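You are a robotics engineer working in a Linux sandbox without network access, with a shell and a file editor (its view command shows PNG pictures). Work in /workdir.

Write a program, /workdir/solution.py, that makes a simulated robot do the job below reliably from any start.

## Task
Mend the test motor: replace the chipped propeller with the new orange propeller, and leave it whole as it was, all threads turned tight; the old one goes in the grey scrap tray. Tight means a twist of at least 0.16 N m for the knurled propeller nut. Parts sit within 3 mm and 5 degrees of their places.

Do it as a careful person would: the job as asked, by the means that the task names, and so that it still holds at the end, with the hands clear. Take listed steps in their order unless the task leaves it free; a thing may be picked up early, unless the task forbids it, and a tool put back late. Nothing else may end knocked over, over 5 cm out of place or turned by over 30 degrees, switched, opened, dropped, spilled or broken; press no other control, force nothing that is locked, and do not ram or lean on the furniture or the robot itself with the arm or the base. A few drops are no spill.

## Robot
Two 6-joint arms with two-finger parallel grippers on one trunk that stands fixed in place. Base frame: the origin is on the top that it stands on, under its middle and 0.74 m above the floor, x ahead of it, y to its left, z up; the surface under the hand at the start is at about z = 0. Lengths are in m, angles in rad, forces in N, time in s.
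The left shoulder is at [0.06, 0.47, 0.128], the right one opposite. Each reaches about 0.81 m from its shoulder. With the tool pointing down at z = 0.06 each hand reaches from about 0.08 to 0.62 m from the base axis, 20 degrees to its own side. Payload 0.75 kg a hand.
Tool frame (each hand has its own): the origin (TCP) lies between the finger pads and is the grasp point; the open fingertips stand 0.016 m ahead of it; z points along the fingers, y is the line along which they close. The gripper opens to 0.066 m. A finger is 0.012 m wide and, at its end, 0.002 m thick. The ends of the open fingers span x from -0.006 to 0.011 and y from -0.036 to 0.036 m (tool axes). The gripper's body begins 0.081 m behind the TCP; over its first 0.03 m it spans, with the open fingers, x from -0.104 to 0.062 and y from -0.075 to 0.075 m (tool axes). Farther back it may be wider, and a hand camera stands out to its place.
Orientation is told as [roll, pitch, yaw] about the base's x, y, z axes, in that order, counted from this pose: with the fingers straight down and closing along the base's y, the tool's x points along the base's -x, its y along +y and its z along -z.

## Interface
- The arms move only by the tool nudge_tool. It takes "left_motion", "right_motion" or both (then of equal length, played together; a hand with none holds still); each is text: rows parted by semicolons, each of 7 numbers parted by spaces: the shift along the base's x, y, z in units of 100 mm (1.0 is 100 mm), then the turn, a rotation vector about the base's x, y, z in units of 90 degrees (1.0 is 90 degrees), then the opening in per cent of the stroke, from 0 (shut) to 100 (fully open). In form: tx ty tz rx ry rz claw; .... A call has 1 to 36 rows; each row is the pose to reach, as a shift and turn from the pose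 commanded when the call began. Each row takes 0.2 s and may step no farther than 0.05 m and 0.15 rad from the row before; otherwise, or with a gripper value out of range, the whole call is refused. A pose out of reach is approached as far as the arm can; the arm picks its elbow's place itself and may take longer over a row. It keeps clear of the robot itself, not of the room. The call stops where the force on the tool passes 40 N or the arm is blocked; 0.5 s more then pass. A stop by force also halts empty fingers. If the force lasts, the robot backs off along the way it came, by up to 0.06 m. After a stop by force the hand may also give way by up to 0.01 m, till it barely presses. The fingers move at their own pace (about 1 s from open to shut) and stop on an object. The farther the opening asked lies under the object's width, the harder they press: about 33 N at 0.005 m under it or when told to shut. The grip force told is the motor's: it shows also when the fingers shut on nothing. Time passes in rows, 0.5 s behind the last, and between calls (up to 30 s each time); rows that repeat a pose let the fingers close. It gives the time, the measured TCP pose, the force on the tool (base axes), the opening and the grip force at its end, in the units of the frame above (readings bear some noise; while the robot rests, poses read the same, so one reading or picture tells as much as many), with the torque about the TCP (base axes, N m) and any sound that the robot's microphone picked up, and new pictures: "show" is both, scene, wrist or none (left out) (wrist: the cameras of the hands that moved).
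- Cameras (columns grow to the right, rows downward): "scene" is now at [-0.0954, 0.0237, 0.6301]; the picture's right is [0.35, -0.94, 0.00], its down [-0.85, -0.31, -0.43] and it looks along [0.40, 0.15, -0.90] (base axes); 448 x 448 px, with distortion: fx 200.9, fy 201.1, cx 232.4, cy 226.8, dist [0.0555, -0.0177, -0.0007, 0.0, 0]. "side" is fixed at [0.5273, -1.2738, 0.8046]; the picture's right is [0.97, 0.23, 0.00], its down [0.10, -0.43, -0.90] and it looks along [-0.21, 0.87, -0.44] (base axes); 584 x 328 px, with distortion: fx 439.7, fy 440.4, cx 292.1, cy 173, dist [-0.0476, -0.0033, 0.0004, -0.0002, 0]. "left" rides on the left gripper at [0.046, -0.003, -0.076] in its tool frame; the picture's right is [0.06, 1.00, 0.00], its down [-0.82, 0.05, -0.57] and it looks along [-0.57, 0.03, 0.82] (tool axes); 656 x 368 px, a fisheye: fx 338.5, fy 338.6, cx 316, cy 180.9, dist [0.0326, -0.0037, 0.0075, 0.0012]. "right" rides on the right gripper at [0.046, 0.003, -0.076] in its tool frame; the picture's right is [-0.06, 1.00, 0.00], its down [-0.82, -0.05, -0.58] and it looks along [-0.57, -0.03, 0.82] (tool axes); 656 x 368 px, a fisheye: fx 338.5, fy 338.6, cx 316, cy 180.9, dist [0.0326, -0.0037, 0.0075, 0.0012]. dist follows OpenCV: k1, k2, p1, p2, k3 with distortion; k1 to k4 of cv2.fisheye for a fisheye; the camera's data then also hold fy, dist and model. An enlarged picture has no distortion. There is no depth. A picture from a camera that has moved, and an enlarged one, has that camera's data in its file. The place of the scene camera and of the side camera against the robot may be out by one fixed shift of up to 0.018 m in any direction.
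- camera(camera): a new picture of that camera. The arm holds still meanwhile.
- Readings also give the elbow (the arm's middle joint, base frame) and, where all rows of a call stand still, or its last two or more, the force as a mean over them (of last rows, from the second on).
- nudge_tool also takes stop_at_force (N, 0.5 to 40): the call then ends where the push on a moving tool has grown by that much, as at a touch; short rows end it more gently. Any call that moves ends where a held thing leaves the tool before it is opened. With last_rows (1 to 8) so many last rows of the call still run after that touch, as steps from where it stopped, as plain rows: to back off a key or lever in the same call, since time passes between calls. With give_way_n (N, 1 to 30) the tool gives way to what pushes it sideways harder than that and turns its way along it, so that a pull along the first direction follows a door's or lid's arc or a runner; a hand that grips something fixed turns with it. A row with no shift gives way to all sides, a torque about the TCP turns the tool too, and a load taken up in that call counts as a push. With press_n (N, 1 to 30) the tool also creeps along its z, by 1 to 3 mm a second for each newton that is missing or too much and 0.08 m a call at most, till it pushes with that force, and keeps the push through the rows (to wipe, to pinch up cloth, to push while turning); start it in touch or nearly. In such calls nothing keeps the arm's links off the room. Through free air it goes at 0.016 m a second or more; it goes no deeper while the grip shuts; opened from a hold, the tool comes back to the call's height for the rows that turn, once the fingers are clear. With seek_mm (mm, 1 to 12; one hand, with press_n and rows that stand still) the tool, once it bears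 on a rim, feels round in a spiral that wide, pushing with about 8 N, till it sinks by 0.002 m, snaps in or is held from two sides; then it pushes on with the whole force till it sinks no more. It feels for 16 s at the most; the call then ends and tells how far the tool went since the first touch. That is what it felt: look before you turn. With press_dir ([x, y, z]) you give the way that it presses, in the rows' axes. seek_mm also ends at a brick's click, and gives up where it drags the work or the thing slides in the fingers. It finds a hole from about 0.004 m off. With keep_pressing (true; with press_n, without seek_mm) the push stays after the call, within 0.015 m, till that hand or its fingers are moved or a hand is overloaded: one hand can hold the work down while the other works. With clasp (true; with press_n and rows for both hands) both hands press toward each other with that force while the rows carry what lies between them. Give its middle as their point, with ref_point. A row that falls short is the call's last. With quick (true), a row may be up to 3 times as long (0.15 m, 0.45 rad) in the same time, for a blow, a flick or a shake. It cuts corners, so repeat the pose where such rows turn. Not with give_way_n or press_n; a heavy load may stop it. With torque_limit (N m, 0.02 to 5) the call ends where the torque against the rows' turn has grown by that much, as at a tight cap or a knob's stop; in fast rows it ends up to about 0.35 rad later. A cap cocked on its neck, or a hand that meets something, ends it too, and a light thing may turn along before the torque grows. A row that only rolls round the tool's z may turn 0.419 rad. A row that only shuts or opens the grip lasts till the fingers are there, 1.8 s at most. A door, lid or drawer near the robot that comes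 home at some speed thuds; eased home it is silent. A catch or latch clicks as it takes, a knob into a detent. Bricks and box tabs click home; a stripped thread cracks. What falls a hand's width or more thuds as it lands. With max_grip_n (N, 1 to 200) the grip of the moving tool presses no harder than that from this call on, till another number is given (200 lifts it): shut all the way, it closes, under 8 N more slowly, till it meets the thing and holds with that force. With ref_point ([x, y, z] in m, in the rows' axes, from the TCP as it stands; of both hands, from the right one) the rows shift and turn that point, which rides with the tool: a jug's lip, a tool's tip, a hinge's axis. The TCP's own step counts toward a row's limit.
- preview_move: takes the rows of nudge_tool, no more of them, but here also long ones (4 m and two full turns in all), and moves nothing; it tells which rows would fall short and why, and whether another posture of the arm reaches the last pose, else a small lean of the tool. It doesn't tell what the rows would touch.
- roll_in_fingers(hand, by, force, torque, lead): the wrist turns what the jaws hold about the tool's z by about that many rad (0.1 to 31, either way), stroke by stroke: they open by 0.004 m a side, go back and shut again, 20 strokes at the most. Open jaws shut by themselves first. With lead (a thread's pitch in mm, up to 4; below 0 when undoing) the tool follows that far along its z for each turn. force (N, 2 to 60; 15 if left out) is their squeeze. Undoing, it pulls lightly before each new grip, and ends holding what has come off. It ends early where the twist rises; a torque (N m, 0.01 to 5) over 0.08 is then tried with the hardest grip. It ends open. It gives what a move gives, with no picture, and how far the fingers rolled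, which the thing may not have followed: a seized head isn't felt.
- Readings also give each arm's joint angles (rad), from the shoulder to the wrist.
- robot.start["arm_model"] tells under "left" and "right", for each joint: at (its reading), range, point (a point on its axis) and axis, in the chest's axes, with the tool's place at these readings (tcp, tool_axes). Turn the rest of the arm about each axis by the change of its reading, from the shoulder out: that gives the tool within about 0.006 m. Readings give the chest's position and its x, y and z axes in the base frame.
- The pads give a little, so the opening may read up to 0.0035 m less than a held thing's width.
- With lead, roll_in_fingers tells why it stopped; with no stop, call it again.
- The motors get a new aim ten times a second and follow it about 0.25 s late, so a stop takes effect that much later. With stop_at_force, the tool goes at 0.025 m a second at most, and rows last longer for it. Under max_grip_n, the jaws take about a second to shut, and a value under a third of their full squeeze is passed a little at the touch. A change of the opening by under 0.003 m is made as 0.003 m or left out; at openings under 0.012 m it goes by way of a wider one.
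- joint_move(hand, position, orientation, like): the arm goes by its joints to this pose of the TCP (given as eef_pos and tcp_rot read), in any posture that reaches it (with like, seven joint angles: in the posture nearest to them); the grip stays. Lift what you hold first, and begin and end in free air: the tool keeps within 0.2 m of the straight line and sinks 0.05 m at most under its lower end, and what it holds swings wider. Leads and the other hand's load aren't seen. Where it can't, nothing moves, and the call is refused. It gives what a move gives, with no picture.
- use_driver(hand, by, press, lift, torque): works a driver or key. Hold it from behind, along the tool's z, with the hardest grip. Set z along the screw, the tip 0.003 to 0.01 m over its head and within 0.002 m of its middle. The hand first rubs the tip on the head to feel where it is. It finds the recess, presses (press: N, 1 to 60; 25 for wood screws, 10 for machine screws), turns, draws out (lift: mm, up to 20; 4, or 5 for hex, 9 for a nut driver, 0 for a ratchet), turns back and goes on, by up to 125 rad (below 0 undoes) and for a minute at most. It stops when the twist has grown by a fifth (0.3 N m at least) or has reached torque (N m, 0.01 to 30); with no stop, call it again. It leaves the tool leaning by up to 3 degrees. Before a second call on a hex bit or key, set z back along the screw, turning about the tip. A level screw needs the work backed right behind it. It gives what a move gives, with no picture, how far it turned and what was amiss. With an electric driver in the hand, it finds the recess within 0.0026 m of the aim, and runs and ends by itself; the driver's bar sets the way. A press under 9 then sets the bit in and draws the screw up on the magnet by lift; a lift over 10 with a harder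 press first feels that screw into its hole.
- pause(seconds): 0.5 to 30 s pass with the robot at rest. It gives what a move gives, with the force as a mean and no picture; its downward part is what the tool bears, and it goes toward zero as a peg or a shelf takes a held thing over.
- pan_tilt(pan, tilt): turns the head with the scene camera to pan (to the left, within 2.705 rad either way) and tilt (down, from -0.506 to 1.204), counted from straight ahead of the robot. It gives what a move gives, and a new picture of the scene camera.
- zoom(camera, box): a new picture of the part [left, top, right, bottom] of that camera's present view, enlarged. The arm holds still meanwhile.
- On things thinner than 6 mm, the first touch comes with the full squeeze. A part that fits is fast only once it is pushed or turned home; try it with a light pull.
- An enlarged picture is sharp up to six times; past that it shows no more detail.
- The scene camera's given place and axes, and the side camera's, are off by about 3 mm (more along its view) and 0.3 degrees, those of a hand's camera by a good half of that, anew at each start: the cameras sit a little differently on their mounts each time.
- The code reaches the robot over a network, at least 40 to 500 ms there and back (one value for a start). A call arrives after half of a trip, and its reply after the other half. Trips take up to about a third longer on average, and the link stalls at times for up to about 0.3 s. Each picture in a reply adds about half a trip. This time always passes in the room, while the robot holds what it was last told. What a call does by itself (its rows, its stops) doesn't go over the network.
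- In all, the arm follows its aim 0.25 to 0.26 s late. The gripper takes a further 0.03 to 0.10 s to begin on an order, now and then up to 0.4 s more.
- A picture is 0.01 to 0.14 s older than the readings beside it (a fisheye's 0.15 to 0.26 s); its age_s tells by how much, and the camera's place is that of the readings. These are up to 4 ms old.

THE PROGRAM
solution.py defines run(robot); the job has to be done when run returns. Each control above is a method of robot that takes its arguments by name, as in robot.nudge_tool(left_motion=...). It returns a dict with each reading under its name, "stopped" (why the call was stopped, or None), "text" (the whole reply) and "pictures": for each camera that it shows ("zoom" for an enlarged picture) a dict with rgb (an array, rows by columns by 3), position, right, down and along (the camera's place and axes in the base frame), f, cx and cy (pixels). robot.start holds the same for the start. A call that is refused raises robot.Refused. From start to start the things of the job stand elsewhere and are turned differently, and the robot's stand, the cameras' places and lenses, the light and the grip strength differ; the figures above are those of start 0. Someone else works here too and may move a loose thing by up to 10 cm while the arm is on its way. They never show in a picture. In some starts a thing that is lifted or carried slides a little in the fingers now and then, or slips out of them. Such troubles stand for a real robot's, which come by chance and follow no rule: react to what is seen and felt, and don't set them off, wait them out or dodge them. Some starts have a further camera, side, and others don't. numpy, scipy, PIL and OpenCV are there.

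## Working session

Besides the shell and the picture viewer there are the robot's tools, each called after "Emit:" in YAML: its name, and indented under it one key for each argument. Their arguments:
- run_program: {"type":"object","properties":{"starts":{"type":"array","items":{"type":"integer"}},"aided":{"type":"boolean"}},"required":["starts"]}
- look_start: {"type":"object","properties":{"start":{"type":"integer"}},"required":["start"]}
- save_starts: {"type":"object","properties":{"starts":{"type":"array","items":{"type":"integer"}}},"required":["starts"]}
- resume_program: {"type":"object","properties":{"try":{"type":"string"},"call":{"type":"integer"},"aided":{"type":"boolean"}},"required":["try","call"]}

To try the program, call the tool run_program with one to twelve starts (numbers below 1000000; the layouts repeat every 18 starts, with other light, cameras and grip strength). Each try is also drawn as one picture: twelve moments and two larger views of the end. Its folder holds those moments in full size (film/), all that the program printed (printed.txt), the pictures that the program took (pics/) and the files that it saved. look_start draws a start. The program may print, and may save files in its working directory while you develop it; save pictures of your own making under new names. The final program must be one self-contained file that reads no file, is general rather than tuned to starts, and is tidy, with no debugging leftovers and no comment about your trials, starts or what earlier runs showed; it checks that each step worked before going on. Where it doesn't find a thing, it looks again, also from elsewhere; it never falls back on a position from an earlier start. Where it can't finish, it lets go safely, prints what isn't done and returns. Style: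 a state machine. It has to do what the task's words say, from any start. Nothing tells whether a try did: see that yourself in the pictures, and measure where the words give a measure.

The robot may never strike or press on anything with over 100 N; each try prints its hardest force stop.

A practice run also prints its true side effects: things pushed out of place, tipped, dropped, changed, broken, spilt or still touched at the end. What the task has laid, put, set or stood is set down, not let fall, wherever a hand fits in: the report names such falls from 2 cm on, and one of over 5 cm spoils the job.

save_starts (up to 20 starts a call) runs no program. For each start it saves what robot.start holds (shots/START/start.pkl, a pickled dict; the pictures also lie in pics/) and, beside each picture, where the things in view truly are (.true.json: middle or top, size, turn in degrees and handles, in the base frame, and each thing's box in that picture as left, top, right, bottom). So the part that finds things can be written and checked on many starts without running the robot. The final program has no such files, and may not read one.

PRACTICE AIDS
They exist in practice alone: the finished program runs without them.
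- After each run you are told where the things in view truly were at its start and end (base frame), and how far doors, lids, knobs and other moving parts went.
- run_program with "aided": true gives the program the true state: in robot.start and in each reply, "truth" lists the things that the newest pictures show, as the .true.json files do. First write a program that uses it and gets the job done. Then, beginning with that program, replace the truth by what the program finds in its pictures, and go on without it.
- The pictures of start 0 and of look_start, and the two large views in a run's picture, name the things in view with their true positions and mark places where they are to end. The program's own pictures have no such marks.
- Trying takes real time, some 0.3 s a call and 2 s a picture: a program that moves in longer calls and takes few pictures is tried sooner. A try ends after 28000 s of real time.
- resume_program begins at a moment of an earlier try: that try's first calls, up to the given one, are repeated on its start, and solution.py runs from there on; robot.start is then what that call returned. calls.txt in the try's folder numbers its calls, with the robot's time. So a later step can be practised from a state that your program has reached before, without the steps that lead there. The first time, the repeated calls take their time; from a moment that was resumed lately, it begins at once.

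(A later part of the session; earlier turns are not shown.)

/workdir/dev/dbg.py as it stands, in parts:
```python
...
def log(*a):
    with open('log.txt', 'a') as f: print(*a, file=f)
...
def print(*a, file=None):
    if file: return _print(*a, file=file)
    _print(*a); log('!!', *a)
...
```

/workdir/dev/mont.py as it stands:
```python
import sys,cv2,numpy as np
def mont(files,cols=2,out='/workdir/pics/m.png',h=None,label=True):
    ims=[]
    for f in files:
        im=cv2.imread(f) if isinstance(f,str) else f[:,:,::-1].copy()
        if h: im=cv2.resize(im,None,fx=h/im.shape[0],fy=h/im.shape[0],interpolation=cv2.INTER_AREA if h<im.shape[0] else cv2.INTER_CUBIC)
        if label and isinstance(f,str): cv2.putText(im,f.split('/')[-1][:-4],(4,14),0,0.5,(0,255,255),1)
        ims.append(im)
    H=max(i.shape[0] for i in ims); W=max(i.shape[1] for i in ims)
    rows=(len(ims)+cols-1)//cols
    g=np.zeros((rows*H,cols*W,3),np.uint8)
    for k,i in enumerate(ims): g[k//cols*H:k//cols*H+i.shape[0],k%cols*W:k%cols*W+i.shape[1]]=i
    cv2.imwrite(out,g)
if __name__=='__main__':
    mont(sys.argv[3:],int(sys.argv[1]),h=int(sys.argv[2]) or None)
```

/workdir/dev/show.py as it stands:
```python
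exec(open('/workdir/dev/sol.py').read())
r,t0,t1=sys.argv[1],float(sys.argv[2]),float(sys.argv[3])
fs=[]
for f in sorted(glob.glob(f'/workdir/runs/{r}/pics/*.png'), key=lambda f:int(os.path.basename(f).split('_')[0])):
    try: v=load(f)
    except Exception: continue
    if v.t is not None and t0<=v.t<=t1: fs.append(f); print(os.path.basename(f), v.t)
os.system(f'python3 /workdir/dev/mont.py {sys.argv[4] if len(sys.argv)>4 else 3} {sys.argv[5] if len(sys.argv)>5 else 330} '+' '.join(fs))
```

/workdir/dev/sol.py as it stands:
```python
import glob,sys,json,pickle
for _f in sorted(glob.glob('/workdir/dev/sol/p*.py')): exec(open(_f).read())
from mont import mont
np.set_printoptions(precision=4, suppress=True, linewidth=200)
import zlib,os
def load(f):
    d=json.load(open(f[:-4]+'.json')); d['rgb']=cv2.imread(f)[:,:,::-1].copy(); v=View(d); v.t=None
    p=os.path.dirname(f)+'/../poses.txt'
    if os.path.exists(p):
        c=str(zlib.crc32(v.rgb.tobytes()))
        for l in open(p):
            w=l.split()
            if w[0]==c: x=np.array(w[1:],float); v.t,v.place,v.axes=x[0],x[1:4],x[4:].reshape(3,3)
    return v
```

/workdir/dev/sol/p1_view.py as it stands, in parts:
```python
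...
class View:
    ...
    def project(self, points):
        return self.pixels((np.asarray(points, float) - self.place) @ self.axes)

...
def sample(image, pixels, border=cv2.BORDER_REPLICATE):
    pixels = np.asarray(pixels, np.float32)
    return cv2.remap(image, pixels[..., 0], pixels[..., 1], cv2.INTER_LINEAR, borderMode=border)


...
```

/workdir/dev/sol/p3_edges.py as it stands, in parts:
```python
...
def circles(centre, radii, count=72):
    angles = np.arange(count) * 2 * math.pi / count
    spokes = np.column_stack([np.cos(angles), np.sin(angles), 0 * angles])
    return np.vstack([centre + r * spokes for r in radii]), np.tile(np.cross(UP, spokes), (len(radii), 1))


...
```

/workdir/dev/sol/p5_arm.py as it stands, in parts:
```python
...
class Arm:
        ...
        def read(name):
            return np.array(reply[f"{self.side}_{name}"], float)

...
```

```bash
cd /workdir/runs; sh() { awk "/^== $2 /{f=1} /^== $3 /{print; f=0} f" $1/log.txt | cut -c1-250; }; grep -n "^==" 040_start8/log.txt | cut -c1-60 | head -16;  sh 040_start8 5 12 | grep -v creep | head -90
```

```text
1:== 1 t=0.0 SURVEY  
15:== 2 t=19.0 TAKE_OFF spinner [motorsta [369.  73.  61.] -
27:== 3 t=48.4 SET_ASIDE spinner [motorsta [369.  73.  61.] 
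37:== 4 t=76.8 UNSCREW nut [motorsta [369.  73.  61.] -64 0]
108:== 5 t=207.9 TAKE_OFF nut [motorsta [369.  73.  61.] -64
122:== 6 t=245.2 SEARCH nut [motorsta [369.  73.  61.] -64 0
124:== 7 t=249.6 TAKE_OFF washer [motorsta [369.  73.  61.] 
136:== 8 t=280.2 SET_ASIDE washer [motorsta [368.  74.  61.]
146:== 9 t=309.8 TAKE_OFF chipped propeller [motorsta [368. 
158:== 10 t=346.5 SCRAP chipped propeller [motorsta [368.  7
174:== 11 t=375.5 PICK_UP new propeller [motorsta [368.  74.
187:== 12 t=398.2 PUT_ON new propeller [motorsta [368.  74. 
212:== 13 t=436.4 PICK_UP washer [motorsta [368.  74.  61.] 
220:== 14 t=460.5 PICK_UP washer [motorsta [368.  74.  61.] 
228:== 15 t=472.2 PICK_UP washer [motorsta [368.  74.  61.] 
236:== 16 t=484.0 PICK_UP washer [motorsta [368.  74.  61.] 
== 5 t=207.9 TAKE_OFF nut [motorsta [369.  73.  61.] -64 0] [orangpro [240. 244.   6.] -21 0] [whitecon [470. 199.  24.] -2 0] [chipppro [365.  82.  83.] -64 0] [knurlnut [368.  73. 112.] 5 0] [thickwas [369.  73.  93.] -64 0]
    grip 209.3 48.0 47.7 tcp [384.8  69.1 122.5] F [ 0.7 -0.9  0. ]
    settle 225.9 [-1.1  0.7 -0.4]
    look 227.3 True [16.5 -4.2  2.1] [-0.7  1.4  0. ] tcp [385.4  70.4 149.9]
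    tip [385.5  68.4] d [0.1 0.2] 0.98
    blades 115.4 0.5
    settle 230.5 [-0.1  0.8  0.1]
    slide 233.5 True [ 0.1 -0.1  0.2] z 126.7 F [ 0.7 -1.1  3.8]
    settle 234.5 [ 0.1  0.4 -0.2]
    grip 236.9 0.0 24.6 tcp [384.9  71.6 124.4] F [ 1.9 -1.8  0.3]
      STOP 239.7 nudge_tool stopped in row 1 (left hand): the held thing left the tool; the commanded pose is now the measured one
!! TAKE_OFF (nut): a move was stopped (stopped in row 1 (left hand): the held thing left the tool; the commanded pose is now the measured one)
    grip 243.6 40.0 40.2 tcp [385.2  71.8 137.2] F [ 2.4 -3.4  0.3]
== 6 t=245.2 SEARCH nut [motorsta [369.  73.  61.] -64 0] [orangpro [240. 244.   6.] -21 0] [whitecon [470. 199.  24.] -2 0] [chipppro [365.  82.  83.] -64 0] [knurlnut [369.  73. 112.] 5 0] [thickwas [369.  73.  93.] -64 0]
    find nut [482.3  79.   14. ] d [97.3  7.1 -0. ] 0.6
== 7 t=249.6 TAKE_OFF washer [motorsta [369.  73.  61.] -64 0] [orangpro [240. 244.   6.] -21 0] [whitecon [470. 199.  24.] -2 0] [chipppro [365.  82.  83.] -64 0] [knurlnut [369.  73. 112.] 5 0] [thickwas [369.  73.  93.] -64 0]
    grip 251.5 45.0 45.1 tcp [275.3 416.1 300.3] F [ 4.6 -0.7  6.6]
    settle 257.6 [-0.7 -0.3 -0.7]
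    look 258.8 True [16.3 -4.1  2.1] [-0.7  1.4  0. ] tcp [384.5  72.3 149.1]
    tip [385.4  68.5] d [-0.1  0. ] 0.97
    blades 115.4 0.5
    settle 258.8 [-0.2 -1.   0. ]
    slide 265.4 True [-0.3 -0.4  0.5] z 110.4 F [ 2.2 -4.7  3.3]
    settle 269.7 [-0.2  0.2 -0.6]
    grip 271.7 0.0 22.1 tcp [385.1  71.9 107.7] F [ 3.8 -3.3  1. ]
    slide 280.2 True [-0.5  0.5 -0.7] z 147.4 F [-0.4  1.9 -6.5]
== 8 t=280.2 SET_ASIDE washer [motorsta [368.  74.  61.] -64 0] [orangpro [240. 244.   6.] -21 0] [whitecon [470. 199.  24.] -2 0] [chipppro [363.  83.  83.] -64 0] [knurlnut [368.  73. 151.] 6 1] [thickwas [369.  73. 133.] -64 0]
    look 295.0 True [16.3 -4.6  1.9] [-1.3  0.9  0.4] tcp [423.3 244.9  93.9]
    look 298.7 True [16.5 -4.8  1.8] [-1.2  0.9  0.6] tcp [422.7 243.7  43. ]
    find washer [417.5 244.8  29.1] d [-8.4  0.3 -3.1] 0.22
    hold [ 3.2  0.  10.7] -5.8
    slide 302.9 True [-0.7  0.4 -0.7] z 25.4 F [ 1.8 -1.1  3.6]
    slide 304.9 True [-0.6  0.5 -0.6] z 19.8 F [ 2.7 -2.6  3.1]
    grip 306.4 39.0 39.0 tcp [424.3 243.9  19.3] F [ 0.7 -1.1  0. ]
== 9 t=309.8 TAKE_OFF chipped propeller [motorsta [368.  74.  61.] -64 0] [orangpro [240. 244.   6.] -21 0] [whitecon [470. 199.  24.] -2 0] [chipppro [363.  83.  83.] -64 0] [knurlnut [411. 249.  15.] 90 0] [thickwas [410. 249.   4.] 21 0]
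    grip 311.2 47.0 47.0 tcp [423.4 243.9 189.8] F [ 0.2 -0.5 -1.7]
    settle 323.3 [ 1.  -1.   0.2]
    look 324.6 True [16.3 -4.   2.1] [-0.7  1.4  0. ] tcp [383.1  73.1 148.6]
    tip [384.1  69.4] d [-1.3  1. ] 0.98
    blades 115.6 0.5
    settle 326.8 [-0.4 -0.6 -1.5]
    slide 334.9 True [ 1.  -0.1  2.9] z 96.5 F [ 3.6 -4.   2.6]
    settle 336.0 [-0.4  0.1 -0.6]
    grip 338.2 0.0 24.0 tcp [384.1  72.4  98.4] F [-3.1  4.1  0.3]
    slide 346.5 True [-0.1  0.4 -1.7] z 151.1 F [-4.   3.9 -4.3]
== 10 t=346.5 SCRAP chipped propeller [motorsta [368.  74.  61.] -64 0] [orangpro [240. 244.   6.] -21 0] [whitecon [470. 199.  24.] -2 0] [chipppro [363.  82. 136.] -65 0] [knurlnut [411. 249.  15.] 90 0] [thickwas [410. 249.   4.] 21 0]
    trayshare 0.85
    tray [ 262.5 -113.9   22. ] 7.0
    look 357.5 True [17.1 -3.6  2.5] [-0.4  1.  -0. ] tcp [ 262.9 -117.7   99.3]
    find chipped propeller [ 261.1 -120.1   89.7] d [ 0.7  0.1 -0.5] 0.78
    tilt [ 0.6  0.1 -1.3] 0.9
    blades 7.0 0.54
    hold [2.1 0.2 9.9] -6.3
    settle 360.8 [-0.  -0.6  1.3]
    look 362.1 True [17.3 -4.2  2.5] [-0.3  1.1  0.1] tcp [ 264.9 -115.6   60. ]
    likeness 0.88
    slide 368.3 True [ 0.9 -0.2 -0.3] z 29.7 F [ 1.5 -4.6  4.3]
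    grip 369.5 33.0 33.6 tcp [ 264.  -115.3   27.1] F [  4.1 -12.7   1.6]
    look 372.4 True [17.2 -4.   2.6] [-0.3  1.1  0.1] tcp [ 263.  -105.3   67.2]
    find chipped propeller [ 262.2 -121.2   16. ] d [-0.8 -3.3 -0. ] 0.98
== 11 t=375.5 PICK_UP new propeller [motorsta [368.  74.  61.] -64 0] [orangpro [240. 244.   6.] -21 0] [whitecon [470. 199.  24.] -2 0] [chipppro [ 254. -114.   10.] -167 0] [knurlnut [411. 249.  15.] 90 0] [thickwas [410. 249.   4.] 21 0]
    grip 376.9 47.0 46.6 tcp [ 263.6 -104.7  191.3] F [ 0.4 -0.5 -2.6]
    look 383.5 True [15.8 -6.3  2.5] [-0.7  0.9  0.5] tcp [245.1 244.5 116.3]
    find new propeller [257.4 239.3  12. ] d [-1.1 -0.4 -0. ] 0.97
    blades 159.6 0.61
    look 387.4 True [16.1 -5.9  2. ] [-0.7  0.8  0.7] tcp [261.3 238.1  40.4]
    find new propeller [257.8 239.6  12. ] d [0.4 0.4 0. ] 0.98
    settle 387.4 [-0.8  0.2  0. ]
    slide 391.6 True [-0.  -0.8  0.3] z 22.1 F [ 1.7 -2.2  3.1]
    settle 392.7 [-0.2 -0.2  0.5]
    grip 394.9 0.0 24.0 tcp [261.  237.3  19.5] F [-0.4  0.2  2.3]
== 12 t=398.2 PUT_ON new propeller [motorsta [368.  74.  61.] -64 0] [orangpro [239. 244. 173.] -21 0] [whitecon [470. 199.  24.] -2 0] [chipppro [ 254. -114.   10.] -167 0] [knurlnut [411. 249.  15.] 90 0] [thickwas [410. 249.   4.] 21 0]
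```

```bash
cd /workdir/runs; awk '/^== .*PICK_UP washer/{f=1} f' 040_start15/log.txt | grep -v creep | cut -c1-250 | head -110
```

```text
== 13 t=482.6 PICK_UP washer [motorsta [382.  99.  61.] -67 0] [orangpro [383.  99.  83.] -67 0] [whitecon [274. 220.  24.] -169 0] [chipppro [ 274. -124.   10.] -164 0] [knurlnut [456. 304.   7.] 134 0] [thickwas [394. 325.   4.] 84 0]
    look 496.8 True [16.  -4.5  0.8] [-1.2 -0.6  4.6] tcp [411.8 334.4 116.6]
    find washer [410.5 319.1   8. ] d [-1.1 -0.4 -0. ] 0.98
    look 500.9 True [16.1 -4.7  1.2] [-1.1 -0.6  4.7] tcp [410.  317.3  37.5]
    find washer [405.7 317.9   8. ] d [-4.7 -1.2  0. ] 0.13
!! PICK_UP (washer): it does not show from close by
== 14 t=505.0 PICK_UP washer [motorsta [382.  99.  61.] -67 0] [orangpro [383.  99.  83.] -67 0] [whitecon [274. 220.  24.] -169 0] [chipppro [ 274. -124.   10.] -164 0] [knurlnut [456. 304.   7.] 134 0] [thickwas [390. 407.   4.] 84 0]
    look 508.9 True [16.  -4.8  0.8] [-1.2 -0.7  4.6] tcp [412.7 335.9 117. ]
    find washer [405.7 299.3   8. ] d [ -4.8 -19.9  -0. ] 0.12
!! PICK_UP (washer): it is not where it was
== 15 t=511.5 SEARCH washer [motorsta [382.  99.  61.] -67 0] [orangpro [383.  99.  83.] -67 0] [whitecon [274. 220.  24.] -169 0] [chipppro [ 274. -124.   10.] -164 0] [knurlnut [456. 304.   7.] 134 0] [thickwas [390. 407.   4.] 84 0]
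    find washer [480.2 301.9   8. ] d [ 69.7 -17.3  -0. ] 0.8
== 16 t=515.5 PICK_UP washer [motorsta [382.  99.  61.] -67 0] [orangpro [383.  99.  83.] -67 0] [whitecon [274. 220.  24.] -169 0] [chipppro [ 274. -124.   10.] -164 0] [knurlnut [456. 304.   7.] 134 0] [thickwas [390. 407.   4.] 84 0]
    look 525.5 True [17.  -4.3  0.8] [-1.2 -0.4  4.5] tcp [493.1 309.9 118. ]
    find washer [469.8 298.3   8. ] d [-10.4  -3.5  -0. ] 0.65
    look 529.7 True [16.5 -4.3  0.9] [-1.2 -0.4  4.7] tcp [465.1 298.1  37. ]
    find washer [470.5 298.    8. ] d [ 0.6 -0.3  0. ] 0.46
    settle 532.0 [-0.6  0.7  1.2]
    slide 534.2 True [ 0.3 -0.7  0.4] z 21.5 F [-2.4  2.   2.6]
    settle 537.2 [-0.5  0.4  0.9]
    grip 539.3 0.0 24.5 tcp [466.5 296.9  18.2] F [-1.7  1.   0.8]
== 17 t=542.5 PUT_ON washer [motorsta [382.  99.  61.] -67 0] [orangpro [383.  99.  83.] -67 0] [whitecon [274. 220.  24.] -169 0] [chipppro [ 274. -124.   10.] -164 0] [knurlnut [456. 304. 173.] 133 0] [thickwas [390. 407.   4.] 84 0]
    settle 552.9 [ 2.3 -0.3  1.7]
    look 554.2 True [16.9 -5.4  1. ] [-1.   0.3  4.4] tcp [348.7  91.6 184.1]
    find washer [350.5  84.  181.2] d [ 0.4 -3.8  7.3] 0.35
    hold [ 4.1  0.  10.2] 26.2
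    tip [399.1  94. ] d [0.  0.1] 0.91
    settle 558.9 [-0.2 -0.4  1.1]
    look 560.1 True [17.1 -5.5  1.2] [-1.   0.1  4.4] tcp [398.2  98.  148.4]
    find washer [399.6  90.7 144.4] d [-0.1 -3.6  6.2] 0.49
    tilt [-0.   0.  -0.1] 0.7
    hold [7.3 1.6 3.9] 26.2
    settle 563.7 [ 0.2 -0.2 -1.8]
    slide 568.2 True [ 0.5  0.1 -0.3] z 129.3 F [  9.6 -11.5   0. ]
    slide 572.3 False [  0.3   0.6 -21.9] z 122.9 F [ 4.  -5.  17.5]
    slide 577.7 True [ 0.2  0.5 -2.1] z 144.1 F [-1.8  0.1 -5.8]
    settle 577.7 [ 0.2  0.5 -0.1]
    look 579.2 True [17.4 -5.6  1.1] [-1.   0.3  4.4] tcp [398.2 100.7 144.6]
    find washer [400.   93.5 141.5] d [0.3 0.1 0.9] 0.54
    tilt [-0.1  0.1 -0.3] 0.1
    hold [7.4 1.2 3. ] 26.2
    settle 588.8 [-0.4  0.5 -0.1]
    slide 593.9 True [-0.6  0.4 -0. ] z 128.1 F [ 4.7 -6.5  3.7]
    slide 598.3 False [ -0.8   0.5 -23. ] z 123.1 F [ 5.6 -3.5 15.4]
    slide 603.5 True [ 1.5 -0.9 -0.4] z 141.5 F [ 0.5 -0.5 -6. ]
    settle 603.5 [ 2.  -1.3  1.6]
    look 604.9 True [16.8 -5.6  1. ] [-1.   0.1  4.4] tcp [394.6 102.3 142.1]
    find washer [396.7  94.7 139.5] d [ 0.4 -0.4  0.5] 0.56
    tilt [-0.1  0.2 -0.5] 1.0
    hold [7.8 1.  2.5] 26.2
    settle 611.3 [ 0.1 -0.1 -1. ]
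    slide 614.9 True [ 0.4 -0.   0.4] z 127.2 F [-2.7  3.1  0.2]
    slide 618.0 False [  0.    0.1 -22.7] z 122.3 F [ 4.2 -4.4 14.9]
    slide 622.1 True [ 0.5 -0.2 -0.2] z 140.8 F [ 0.   0.2 -5.5]
    settle 622.1 [0.5 0.6 1.8]
    look 623.4 True [16.7 -5.6  1.3] [-1.   0.1  4.4] tcp [396.2 100.9 141.8]
    find washer [398.2  93.7 138.8] d [-0.1  0.4 -0.5] 0.59
    tilt [-0.  0. -0.] -0.2
    hold [7.5 0.9 3. ] 26.2
    settle 633.1 [-0.2 -0.4 -2.9]
    slide 637.4 False [ -0.7   0.2 -11.3] z 139.3 F [ 5.8 -5.  16.8]
    slide 640.5 True [-0.7 -1.  -2.1] z 143.1 F [ 2.7 -2.8 -4.6]
!! PUT_ON (washer): it does not go onto the shaft
== 18 t=643.3 PUT_ON washer [motorsta [381.  99.  61.] -67 0] [orangpro [382. 100.  83.] -68 0] [whitecon [274. 220.  24.] -169 0] [chipppro [ 274. -124.   10.] -164 0] [knurlnut [383. 102. 172.] 39 1] [thickwas [390. 407.   4.] 84 0]
    settle 644.5 [ 1.  -1.2  2.2]
    look 645.9 True [17.1 -5.4  1.2] [-1.   0.3  4.4] tcp [348.7  99.1 182.8]
    find washer [352.1  88.4 186.7] d [ 1.4 -3.5  6.9] 0.53
    tilt [ 0.4 -0.5  1.3] -2.5
    hold [11.1  1.1 -3.9] 26.2
    tip [398.2  94.5] d [-0.9  0.5] 0.93
    settle 650.8 [ 1.3  0.2 -1.6]
    look 652.1 True [16.6 -5.8  1.1] [-1.   0.1  4.4] tcp [393.4 104.3 137.3]
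    find washer [395.5  96.2 140.1] d [-1.2  2.6 -1.1] 0.74
    tilt [ 0.4 -1.   2.4] -5.2
    hold [ 8.3  1.2 -2.8] 26.2
    settle 662.1 [ 0.2  1.3 -0.3]
    slide 669.3 True [ 0.1  1.3 -0.3] z 122.5 F [ 3.8 -8.2  6.5]
    slide 672.4 False [  0.3   1.  -24.7] z 118.9 F [ 0.3 -3.8 14.2]
    slide 678.6 True [ 0.4 -1.7 -1.3] z 136.5 F [-0.5 -1.  -6. ]
    settle 678.6 [ 0.4 -1.7  0.7]
    look 680.0 True [16.6 -5.9  1.1] [-1.   0.1  4.4] tcp [398.6 108.  137. ]
    find washer [402.7  96.5 146.9] d [ 2.  -3.3  7.2] 0.68
    tilt [-0.   0.1 -0.1] 1.2
    hold [ 12.    0.7 -10. ] 26.2
    settle 690.5 [ 1.  -0.5  1.1]
    slide 692.5 True [ 1.  -2.8  1.3] z 113.7 F [ 1.9 -0.4  4.1]
    slide 698.2 False [ -0.4  -0.4 -15.5] z 102.5 F [-4.1  5.9 15.4]
    slide 703.5 True [-0.2 -0.1 -0.5] z 128.5 F [-0.9  2.  -5.5]
    settle 703.5 [0.3 0.1 1.5]
    look 704.8 True [16.7 -5.6  0.9] [-1.   0.1  4.4] tcp [394.1 106.2 129.3]
    find washer [400.4  89.6 134. ] d [ 2.2 -5.2 -5.2] 0.6
    tilt [ 0.2 -0.1  0.5] -0.8
    hold [17.7  0.7 -4.9] 26.2
    settle 711.3 [-0.3 -0.2 -1.2]
    slide 716.6 True [ 0.7 -1.4  1.9] z 118.3 F [ 1.8 -3.3  2.2]
    slide 724.7 False [-0.1  1.  -4.6] z 96.8 F [ 4.9 -7.1 17.3]
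    slide 731.1 True [-0.4  0.8 -0.2] z 133.4 F [ 0.3 -1.5 -5.4]
    settle 731.1 [-1.2  1.2  1.8]
    look 732.5 True [16.6 -5.7  1.1] [-1.   0.1  4.4] tcp [393.4 110.1 135.8]
    find washer [402.5  86.  140.9] d [ 2.7 -7.5  0.3] 0.24
    hold [17.7  0.7 -4.9] 26.2
    settle 734.9 [-0.2  0.3 -1.7]
    slide 740.4 True [-0.1 -0.4  0.7] z 119.5 F [ 4.  -2.9  3. ]
    slide 752.8 False [-0.8 -0.8 -1.7] z 93.9 F [ 4.2 -1.2 16.6]
    grip 754.2 39.0 39.5 tcp [393.4 113.8  94. ] F [0.3 1.1 0.5]
    settle 756.7 [-0.5 -0.3  0.9]
    look 758.0 True [16.9 -5.6  1. ] [-1.   0.2  4.3] tcp [397.8  97.4 164.3]
    tip [397.7  94.8] d [-0.5  0.3] 0.98
    onshaft 94.3 0.45
    plate [398.2  95. ] 112.5 0.45
```

```bash
cd /workdir/runs; awk '/^== .*PICK_UP nut/{f=1} /^== .*PUT_ON nut/{f=0} f' 040_start9/log.txt | grep -v creep | cut -c1-250 | head -40; cd ../dev; python3 show.py 040_start15 496 530 3 400
```

```text
== 15 t=436.7 PICK_UP nut [motorsta [444.  47.  61.] -98 0] [orangpro [444.  47.  83.] -98 0] [whitecon [405. 201.  24.] -31 0] [chipppro [ 305. -126.   10.] -170 0] [knurlnut [333. 163.   7.] -14 0] [thickwas [444.  46.  93.] -92 0]
    grip 438.7 48.0 47.7 tcp [459.4  47.3 164. ] F [ 5.5 -4.6  3.8]
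    look 444.0 True [17.1 -8.6  1.4] [-1.7 -1.4 -1.8] tcp [346.8 143.2 116.9]
    find nut [350.2 158.   14. ] d [0.9 0.2 0. ] 0.96
    look 447.3 True [17.6 -7.4  1.4] [-1.6 -1.6 -1.6] tcp [350.9 165.8  43.4]
    find nut [350.  158.1  14. ] d [-0.2  0.1  0. ] 0.96
    settle 448.7 [ 0.1 -0.2  0.1]
    slide 451.1 True [ 0.4 -0.3  1. ] z 20.0 F [ 1.2 -0.7  2.9]
    settle 451.9 [-0.7 -0.  -0. ]
    grip 453.9 0.0 25.2 tcp [351.7 164.3  18.7] F [-0.2  0.2 -0.4]
      STOP 456.2 nudge_tool stopped in row 5 (left hand): the held thing left the tool; the commanded pose is now the measured one
!! PICK_UP (nut): a move was stopped (stopped in row 5 (left hand): the held thing left the tool; the commanded pose is now the measured one)
    grip 459.5 40.0 40.0 tcp [351.8 162.4  85.2] F [ 2.  -2.8  1.2]
== 16 t=461.5 SEARCH nut [motorsta [444.  47.  61.] -98 0] [orangpro [444.  47.  83.] -98 0] [whitecon [405. 201.  24.] -31 0] [chipppro [ 305. -126.   10.] -170 0] [knurlnut [325. 164.   7.] -18 0] [thickwas [444.  46.  93.] -92 0]
    find nut [343.7 159.5  14. ] d [-8.6 -3.4  0. ] 0.96
== 17 t=465.2 PICK_UP nut [motorsta [444.  47.  61.] -98 0] [orangpro [444.  47.  83.] -98 0] [whitecon [405. 201.  24.] -31 0] [chipppro [ 305. -126.   10.] -170 0] [knurlnut [325. 164.   7.] -18 0] [thickwas [444.  46.  93.] -92 0]
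    grip 466.6 48.0 48.1 tcp [278.3 411.9 300.2] F [-0.6  0.8 -3.4]
    look 472.1 True [16.9 -8.4  1.3] [-1.8 -1.5 -1.7] tcp [337.3 144.7 119.2]
    find nut [342.3 159.7  14. ] d [-1.4  0.3  0. ] 0.96
    look 475.4 True [17.4 -7.5  1.2] [-1.6 -1.7 -1.6] tcp [344.8 166.1  43.4]
    find nut [341.7 159.7  14. ] d [-0.6  0.   0. ] 0.97
    settle 475.4 [-0.8 -0.6  0. ]
    slide 478.3 True [ 0.3 -0.3  0.5] z 20.5 F [-0.9  1.2  3.1]
    settle 482.4 [-0.3 -0.5 -0.2]
    grip 484.2 0.0 25.2 tcp [344.2 166.1  19.1] F [-0.3 -0.2  1.9]
373_left.png 496.8
376_left.png 500.9
377_zoom.png 500.9
382_left.png 508.9
385_zoom.png 515.5
391_left.png 525.5
394_left.png 529.7
395_zoom.png 529.7
```

View /workdir/pics/m.png

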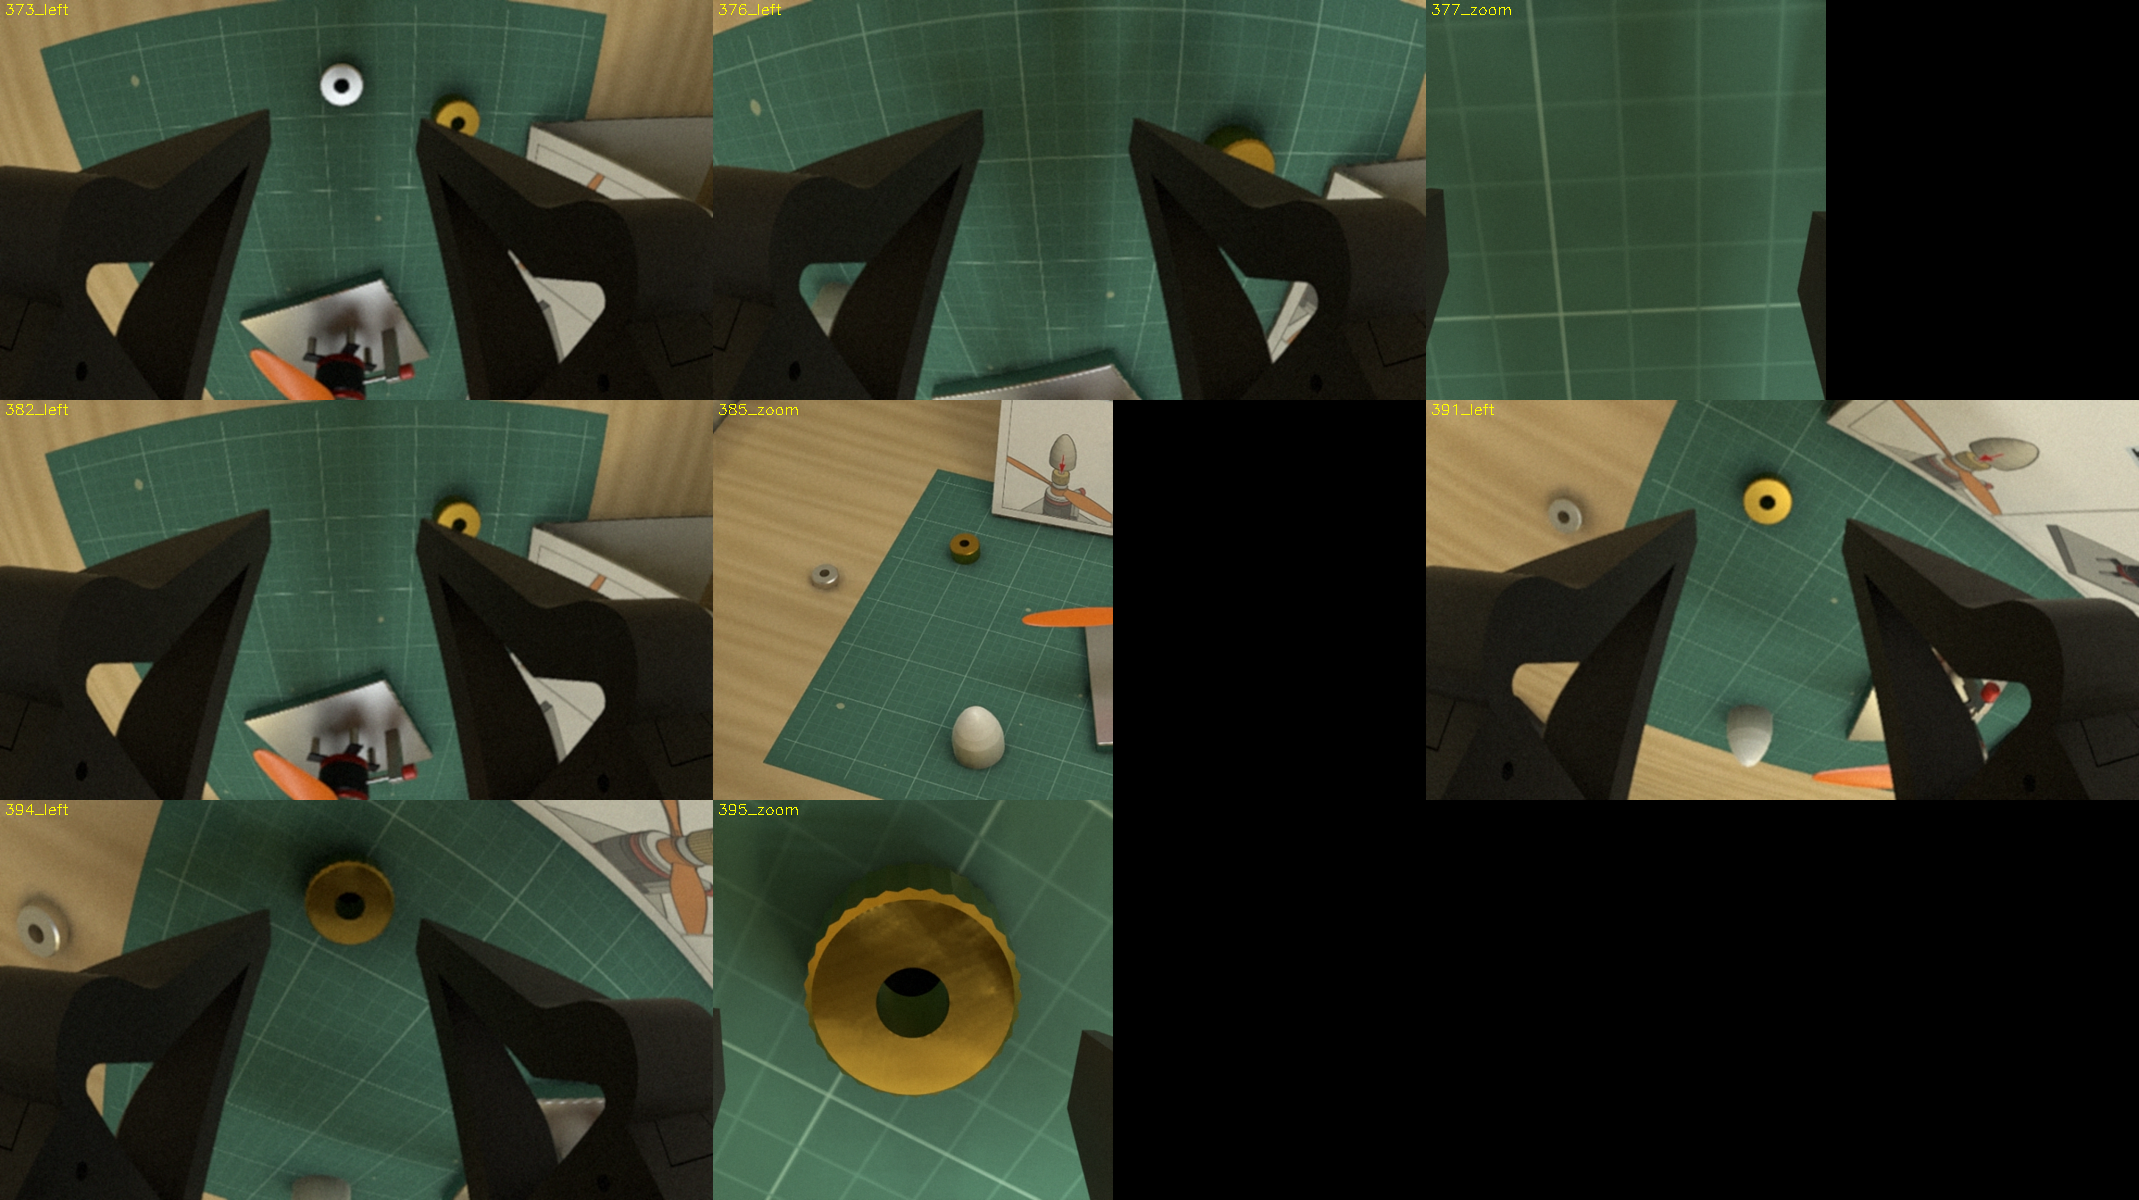

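```bash
cd /workdir/dev; cat > t_col.py <<'EOF'
exec(open('/workdir/dev/sol.py').read())
import re,time,collections
out=collections.defaultdict(list)
R={'washer':(0.0055,0.0075,0.0095),'nut':(0.0055,0.0075,0.0095),'propeller':(0.0052,0.006,0.0066)}
for r in sys.argv[1:]:
    r=os.path.basename(r)
    L=open(f'../runs/{r}/log.txt').read().split('\n')
    V=collections.defaultdict(list)
    for f in sorted(glob.glob(f'../runs/{r}/pics/*.png')):
        try: v=load(f)
        except Exception: continue
        if v.t is not None: V[v.t].append(v)
    t=None
    for l in L:
        w=l.split()
        if not w: continue
        if w[0]=='==': st=w[3]; n=0
        if w[0]=='look': t=float(w[1])
        if w[0]=='find' and st in('PICK_UP','PUT_ON','SET_ASIDE','SCRAP','TAKE_OFF','SNAP_ON'):
            x=np.array(re.findall(r'[-\d.]+',l),float); top=x[:3]/1000; s=x[-1]; n+=1
            name=[k for k in ('washer','nut','propeller','spinner') if k in l][0]
            c=(0,0)
            if name in R and t in V:
                v=V[t][0]; px=v.project(circles(top,R[name],36)[0]); rgb=sample(v.rgb,px[None])[0].astype(float)+4
                c=np.median(rgb[:,1]/rgb[:,0]),np.median(rgb[:,2]/rgb[:,1])
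            out[name,st,min(n,2)].append((s,*c,r))
for k in sorted(out):
    a=sorted(out[k]); print(k,len(a),'scores',[x[0] for x in a[:7]],'med',a[len(a)//2][0])
    g=[x for x in a if x[0]>0.66 and x[1]]
    if g: print('      g/r %.2f..%.2f b/g %.2f..%.2f'%(min(x[1] for x in g),max(x[1] for x in g),min(x[2] for x in g),max(x[2] for x in g)))
EOF
python3 t_col.py ../runs/039* ../runs/040*
```

```text
('nut', 'PICK_UP', 1) 14 scores [np.float64(0.95), np.float64(0.96), np.float64(0.96), np.float64(0.96), np.float64(0.97), np.float64(0.97), np.float64(0.98)] med 0.98
      g/r 0.77..0.93 b/g 0.33..0.48
('nut', 'PICK_UP', 2) 14 scores [np.float64(0.91), np.float64(0.92), np.float64(0.93), np.float64(0.93), np.float64(0.94), np.float64(0.94), np.float64(0.95)] med 0.95
      g/r 0.73..0.82 b/g 0.21..0.38
('nut', 'PUT_ON', 1) 13 scores [np.float64(0.77), np.float64(0.77), np.float64(0.79), np.float64(0.8), np.float64(0.8), np.float64(0.82), np.float64(0.83)] med 0.83
      g/r 0.72..0.84 b/g 0.24..0.38
('nut', 'PUT_ON', 2) 13 scores [np.float64(0.74), np.float64(0.74), np.float64(0.75), np.float64(0.76), np.float64(0.79), np.float64(0.8), np.float64(0.81)] med 0.81
      g/r 0.72..0.85 b/g 0.25..0.38
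('nut', 'SET_ASIDE', 1) 15 scores [np.float64(0.86), np.float64(0.88), np.float64(0.88), np.float64(0.88), np.float64(0.88), np.float64(0.89), np.float64(0.89)] med 0.89
      g/r 0.71..0.77 b/g 0.21..0.35
('propeller', 'PICK_UP', 1) 16 scores [np.float64(0.97), np.float64(0.97), np.float64(0.97), np.float64(0.97), np.float64(0.97), np.float64(0.97), np.float64(0.97)] med 0.98
      g/r 0.49..0.63 b/g 0.40..0.75
('propeller', 'PICK_UP', 2) 16 scores [np.float64(0.98), np.float64(0.98), np.float64(0.98), np.float64(0.98), np.float64(0.99), np.float64(0.99), np.float64(0.99)] med 0.99
      g/r 0.42..0.54 b/g 0.16..0.60
('propeller', 'PUT_ON', 1) 21 scores [np.float64(0.96), np.float64(0.97), np.float64(0.98), np.float64(0.98), np.float64(0.98), np.float64(0.98), np.float64(0.98)] med 0.98
      g/r 0.44..0.62 b/g 0.20..0.73
('propeller', 'PUT_ON', 2) 21 scores [np.float64(0.97), np.float64(0.97), np.float64(0.98), np.float64(0.98), np.float64(0.98), np.float64(0.98), np.float64(0.98)] med 0.99
      g/r 0.44..0.62 b/g 0.20..0.73
('propeller', 'SCRAP', 1) 16 scores [np.float64(0.69), np.float64(0.78), np.float64(0.8), np.float64(0.81), np.float64(0.88), np.float64(0.89), np.float64(0.9)] med 0.94
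      g/r 0.43..0.49 b/g 0.31..0.49
('propeller', 'SCRAP', 2) 16 scores [np.float64(0.98), np.float64(0.98), np.float64(0.98), np.float64(0.98), np.float64(0.98), np.float64(0.98), np.float64(0.98)] med 0.98
      g/r 0.44..0.54 b/g 0.42..0.64
('spinner', 'PICK_UP', 1) 13 scores [np.float64(0.92), np.float64(0.93), np.float64(0.93), np.float64(0.94), np.float64(0.96), np.float64(0.96), np.float64(0.96)] med 0.96
('spinner', 'PICK_UP', 2) 13 scores [np.float64(0.84), np.float64(0.91), np.float64(0.91), np.float64(0.92), np.float64(0.93), np.float64(0.96), np.float64(0.96)] med 0.96
('spinner', 'PUT_ON', 1) 13 scores [np.float64(0.72), np.float64(0.77), np.float64(0.78), np.float64(0.79), np.float64(0.79), np.float64(0.8), np.float64(0.82)] med 0.82
('spinner', 'PUT_ON', 2) 26 scores [np.float64(0.63), np.float64(0.64), np.float64(0.67), np.float64(0.68), np.float64(0.7), np.float64(0.7), np.float64(0.7)] med 0.77
('spinner', 'SET_ASIDE', 1) 16 scores [np.float64(0.72), np.float64(0.77), np.float64(0.79), np.float64(0.87), np.float64(0.87), np.float64(0.87), np.float64(0.88)] med 0.9
('spinner', 'SNAP_ON', 1) 15 scores [np.float64(0.56), np.float64(0.61), np.float64(0.64), np.float64(0.64), np.float64(0.64), np.float64(0.66), np.float64(0.68)] med 0.69
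('spinner', 'TAKE_OFF', 1) 16 scores [np.float64(0.67), np.float64(0.67), np.float64(0.68), np.float64(0.69), np.float64(0.7), np.float64(0.7), np.float64(0.7)] med 0.74
('washer', 'PICK_UP', 1) 24 scores [np.float64(0.12), np.float64(0.12), np.float64(0.55), np.float64(0.56), np.float64(0.56), np.float64(0.56), np.float64(0.57)] med 0.97
      g/r 0.96..1.04 b/g 0.96..1.02
('washer', 'PICK_UP', 2) 22 scores [np.float64(0.13), np.float64(0.16), np.float64(0.35), np.float64(0.36), np.float64(0.36), np.float64(0.37), np.float64(0.37)] med 0.91
      g/r 0.93..1.06 b/g 0.81..1.04
('washer', 'PUT_ON', 1) 15 scores [np.float64(0.35), np.float64(0.53), np.float64(0.73), np.float64(0.74), np.float64(0.77), np.float64(0.77), np.float64(0.78)] med 0.82
      g/r 0.92..1.04 b/g 0.69..1.02
('washer', 'PUT_ON', 2) 21 scores [np.float64(0.24), np.float64(0.49), np.float64(0.54), np.float64(0.56), np.float64(0.59), np.float64(0.6), np.float64(0.68)] med 0.73
      g/r 0.75..1.04 b/g 0.28..1.03
('washer', 'SET_ASIDE', 1) 16 scores [np.float64(0.22), np.float64(0.81), np.float64(0.82), np.float64(0.85), np.float64(0.85), np.float64(0.87), np.float64(0.89)] med 0.9
      g/r 0.89..1.05 b/g 0.76..1.02
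```

```bash
cd /workdir/runs; grep -B14 -A22 "does not show where" 040_start17/log.txt | grep -v creep | cut -c1-200
```

```text
    grip 71.8 0.0 24.9 tcp [281.8 248.9 115.9] F [-2.3  4.4 -0.3]
    roll 75.2 2.85 2.837 T -0.12 tcp [281.7 255.1 115.9] F [-4.4  9.2 13. ] 24.9
    grip 76.3 36.0 36.0 tcp [282.  253.9 115.4] F [0.5 0.8 1.3]
    roll 79.7 -2.85 -2.83 T 0.02 tcp [281.1 254.  115.7] F [ 1.2 -0.7  0.8] 36.0
    look 80.7 True [19.5 -2.5  1.5] [ 1.1  0.8 -3. ] tcp [277.7 255.9 110.6]
    tip [283.9 250.3] d [2.1 0.8] 0.7
    onshaft 120.3 0.42
    settle 82.2 [0.  0.1 0.6]
    grip 83.3 0.0 23.8 tcp [284.6 250.6 116. ] F [ 1.  -0.5  1.2]
    roll 86.8 2.85 2.843 T -0.03 tcp [284.2 245.7 117.1] F [-1.9 -1.6 -2.8] 23.2
    grip 88.0 36.0 36.2 tcp [283.9 245.8 117.1] F [0.3 0.6 0. ]
    roll 91.3 -2.85 -2.836 T 0.01 tcp [283.6 245.8 116.5] F [-1.   0.7 -0.1] 36.2
    look 92.4 True [19.9 -2.1  1.3] [ 1.1  0.8 -3. ] tcp [284.1 246.2 116.4]
    tip [286.3 249.4] d [ 2.4 -0.9] 0.6
!! UNSCREW (nut): the motor does not show where it was
== 5 t=94.3 SURVEY  [motorsta [264. 257.  61.] -138 0] [orangpro [412. 281.   6.] 99 0] [whitecon [365. 129.  24.] -101 0] [chipppro [271. 263.  83.] -138 0] [thickwas [264. 257.  93.] -138 0] [knurln
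    grip 96.7 66.0 66.1 tcp [284.3 247.6 186.5] F [ 1.6 -2.4  1. ]
    plate [267.  254.1] 41.9 0.7
    plate [280.4 251.7] 41.7 0.78
    stance [41.7  0. ] mount [1.1 1.3 0.8] 0.9 mat [223. -79. 565. 467.]
    look 110.5 True [19.5 -0.9  1.7] [ 1.3  0.8 -2.9] tcp [267.5 226.8 200.7]
    plate [281.3 252.7] 41.7 0.54
    stance [41.7  0. ] mount [1.1 1.3 0.8] 0.9 mat [223. -76. 568. 470.]
== 6 t=110.5 UNSCREW nut [motorsta [264. 257.  61.] -138 0] [orangpro [412. 281.   6.] 99 0] [whitecon [365. 129.  24.] -101 0] [chipppro [271. 263.  83.] -138 0] [thickwas [264. 257.  93.] -138 0] [k
    settle 121.8 [ 0.9 -1.3  1.7]
    look 122.9 True [19.7 -2.5  1.4] [ 1.1  0.7 -3. ] tcp [278.2 254.6 147. ]
    tip [280.8 252.2] d [-0.6 -0.5] 0.83
    slide 125.6 True [ 0.6 -0.5  0.4] z 119.1 F [0.1 0.2 3.3]
    look 126.7 True [20.  -2.7  1.1] [ 1.2  0.8 -3. ] tcp [280.5 253.  117.7]
    tip [281.3 251.6] d [ 0.5 -0.6] 0.85
    onshaft 112.9 0.73
    settle 127.9 [ 0.6  0.5 -0.6]
    grip 131.1 0.0 25.2 tcp [281.2 251.6 117.5] F [-2.4  4.7 -0.3]
```

```bash
cd /workdir/runs; sed -n 1,52p 040_start17/log.txt | grep -v creep | cut -c1-200; cd ../dev; python3 show.py 040_start17 60 93 4 330
```

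```text
== 1 t=0.0 SURVEY  
    grip 2.8 66.0 66.1 tcp [259.8 328.7 360.4] F [-0.9  0.9 -3.2]
    plate [267.1 251.2] 34.1 0.74
    plate [280.5 248.8] 34.2 0.77
    blades 34.2 0.76
    stance [34.2  0. ] mount [1.1 1.3 1. ] 0.88 mat [223. -79. 568. 467.]
    look 10.3 True [19.2 -1.3  1.6] [ 1.3  0.8 -2.9] tcp [263.7 228.5 200.7]
    plate [281.8 249.9] 34.5 0.52
    stance [34.5  0. ] mount [1.1 1.3 0.8] 0.9 mat [223. -76. 568. 470.]
    find new propeller [428.6 277.   12. ] d [-1.4  1.  -0. ] 0.97
    blades 99.4 1.0
    trayshare 0.66
    tray [357.4  25.5  22. ] 166.6
== 2 t=10.3 TAKE_OFF spinner [motorsta [265. 255.  61.] -146 0] [orangpro [412. 281.   6.] 99 0] [whitecon [265. 255. 115.] -146 0] [chipppro [273. 260.  83.] -146 0]
    settle 16.6 [-1.8  0.9  1. ]
    look 17.6 True [18.7 -1.3  1.4] [ 1.2  0.8 -2.9] tcp [285.4 251.2 162.7]
    look 17.6 True [18.8 -1.2  1.4] [ 1.1  0.8 -2.9] tcp [285.5 251.3 162.7]
    find spinner [281.9 250.3 139. ] d [ 0.1  0.4 -0. ] 0.87
    blades 34.2 0.5
    settle 19.5 [-0.1 -0.8  0.2]
    slide 25.0 True [-0.1 -0.9  0.9] z 112.5 F [ 2.  -0.5  5. ]
    settle 26.5 [-0.5 -0.  -0. ]
      SOUND 29.1 heard: pop {'heard': 'pop'}
    grip 29.1 0.0 38.3 tcp [285.1 251.8 111.6] F [-1.6  3.5 -0.5]
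    slide 33.7 True [-0.8  0.6  0.3] z 148.3 F [ 0.5 -1.8 -6.4]
== 3 t=33.7 SET_ASIDE spinner [motorsta [265. 255.  61.] -146 0] [orangpro [412. 281.   6.] 99 0] [whitecon [265. 254. 151.] -146 0] [chipppro [273. 260.  83.] -146 0]
    look 39.5 True [18.7 -2.4  1.4] [ 1.2  0.7 -3. ] tcp [384.2 128.2  94.5]
    look 42.2 True [19.  -2.   1.6] [ 1.2  0.7 -3. ] tcp [381.6 128.2  44.9]
    find spinner [380.7 125.9  72.4] d [-0.4  1.   0.1] 0.91
    hold [  2.6   0.5 -27.5] 0.4
    slide 44.8 True [ 0.1 -0.2  1. ] z 25.5 F [-8.7  8.8 -0.3]
    slide 46.4 True [-0.1  0.2 -0.5] z 21.5 F [ 2.6 -1.9  3.8]
    grip 47.6 55.0 55.4 tcp [382.6 127.4  21.2] F [-3.8  3.  -0.9]
== 4 t=50.4 UNSCREW nut [motorsta [265. 255.  61.] -146 0] [orangpro [412. 281.   6.] 99 0] [whitecon [365. 129.  24.] -101 0] [chipppro [273. 260.  83.] -146 0]
    settle 62.9 [0.7 0.7 0.6]
    look 63.9 True [19.8 -2.4  1.4] [ 1.1  0.8 -2.9] tcp [279.3 250.9 148.8]
    tip [281.3 249.6] d [-0.6 -0.8] 0.86
    slide 68.1 True [ 0.2  0.3 -0.5] z 117.5 F [ 1.8 -0.9  4.8]
    look 69.2 True [22.8 -4.1  6.7] [ 0.4  1.5 -2.4] tcp [283.9 247.6 122.5]
    tip [281.7 249.5] d [ 0.4 -0.1] 0.74
    onshaft 111.2 0.58
    settle 70.4 [-0.1  0.6 -0.8]
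    grip 71.8 0.0 24.9 tcp [281.8 248.9 115.9] F [-2.3  4.4 -0.3]
    roll 75.2 2.85 2.837 T -0.12 tcp [281.7 255.1 115.9] F [-4.4  9.2 13. ] 24.9
    grip 76.3 36.0 36.0 tcp [282.  253.9 115.4] F [0.5 0.8 1.3]
    roll 79.7 -2.85 -2.83 T 0.02 tcp [281.1 254.  115.7] F [ 1.2 -0.7  0.8] 36.0
    look 80.7 True [19.5 -2.5  1.5] [ 1.1  0.8 -3. ] tcp [277.7 255.9 110.6]
    tip [283.9 250.3] d [2.1 0.8] 0.7
    onshaft 120.3 0.42
061_left.png 63.9
062_zoom.png 63.9
070_left.png 69.2
071_zoom.png 69.2
080_left.png 80.7
081_zoom.png 80.7
090_left.png 92.4
091_zoom.png 92.4
```

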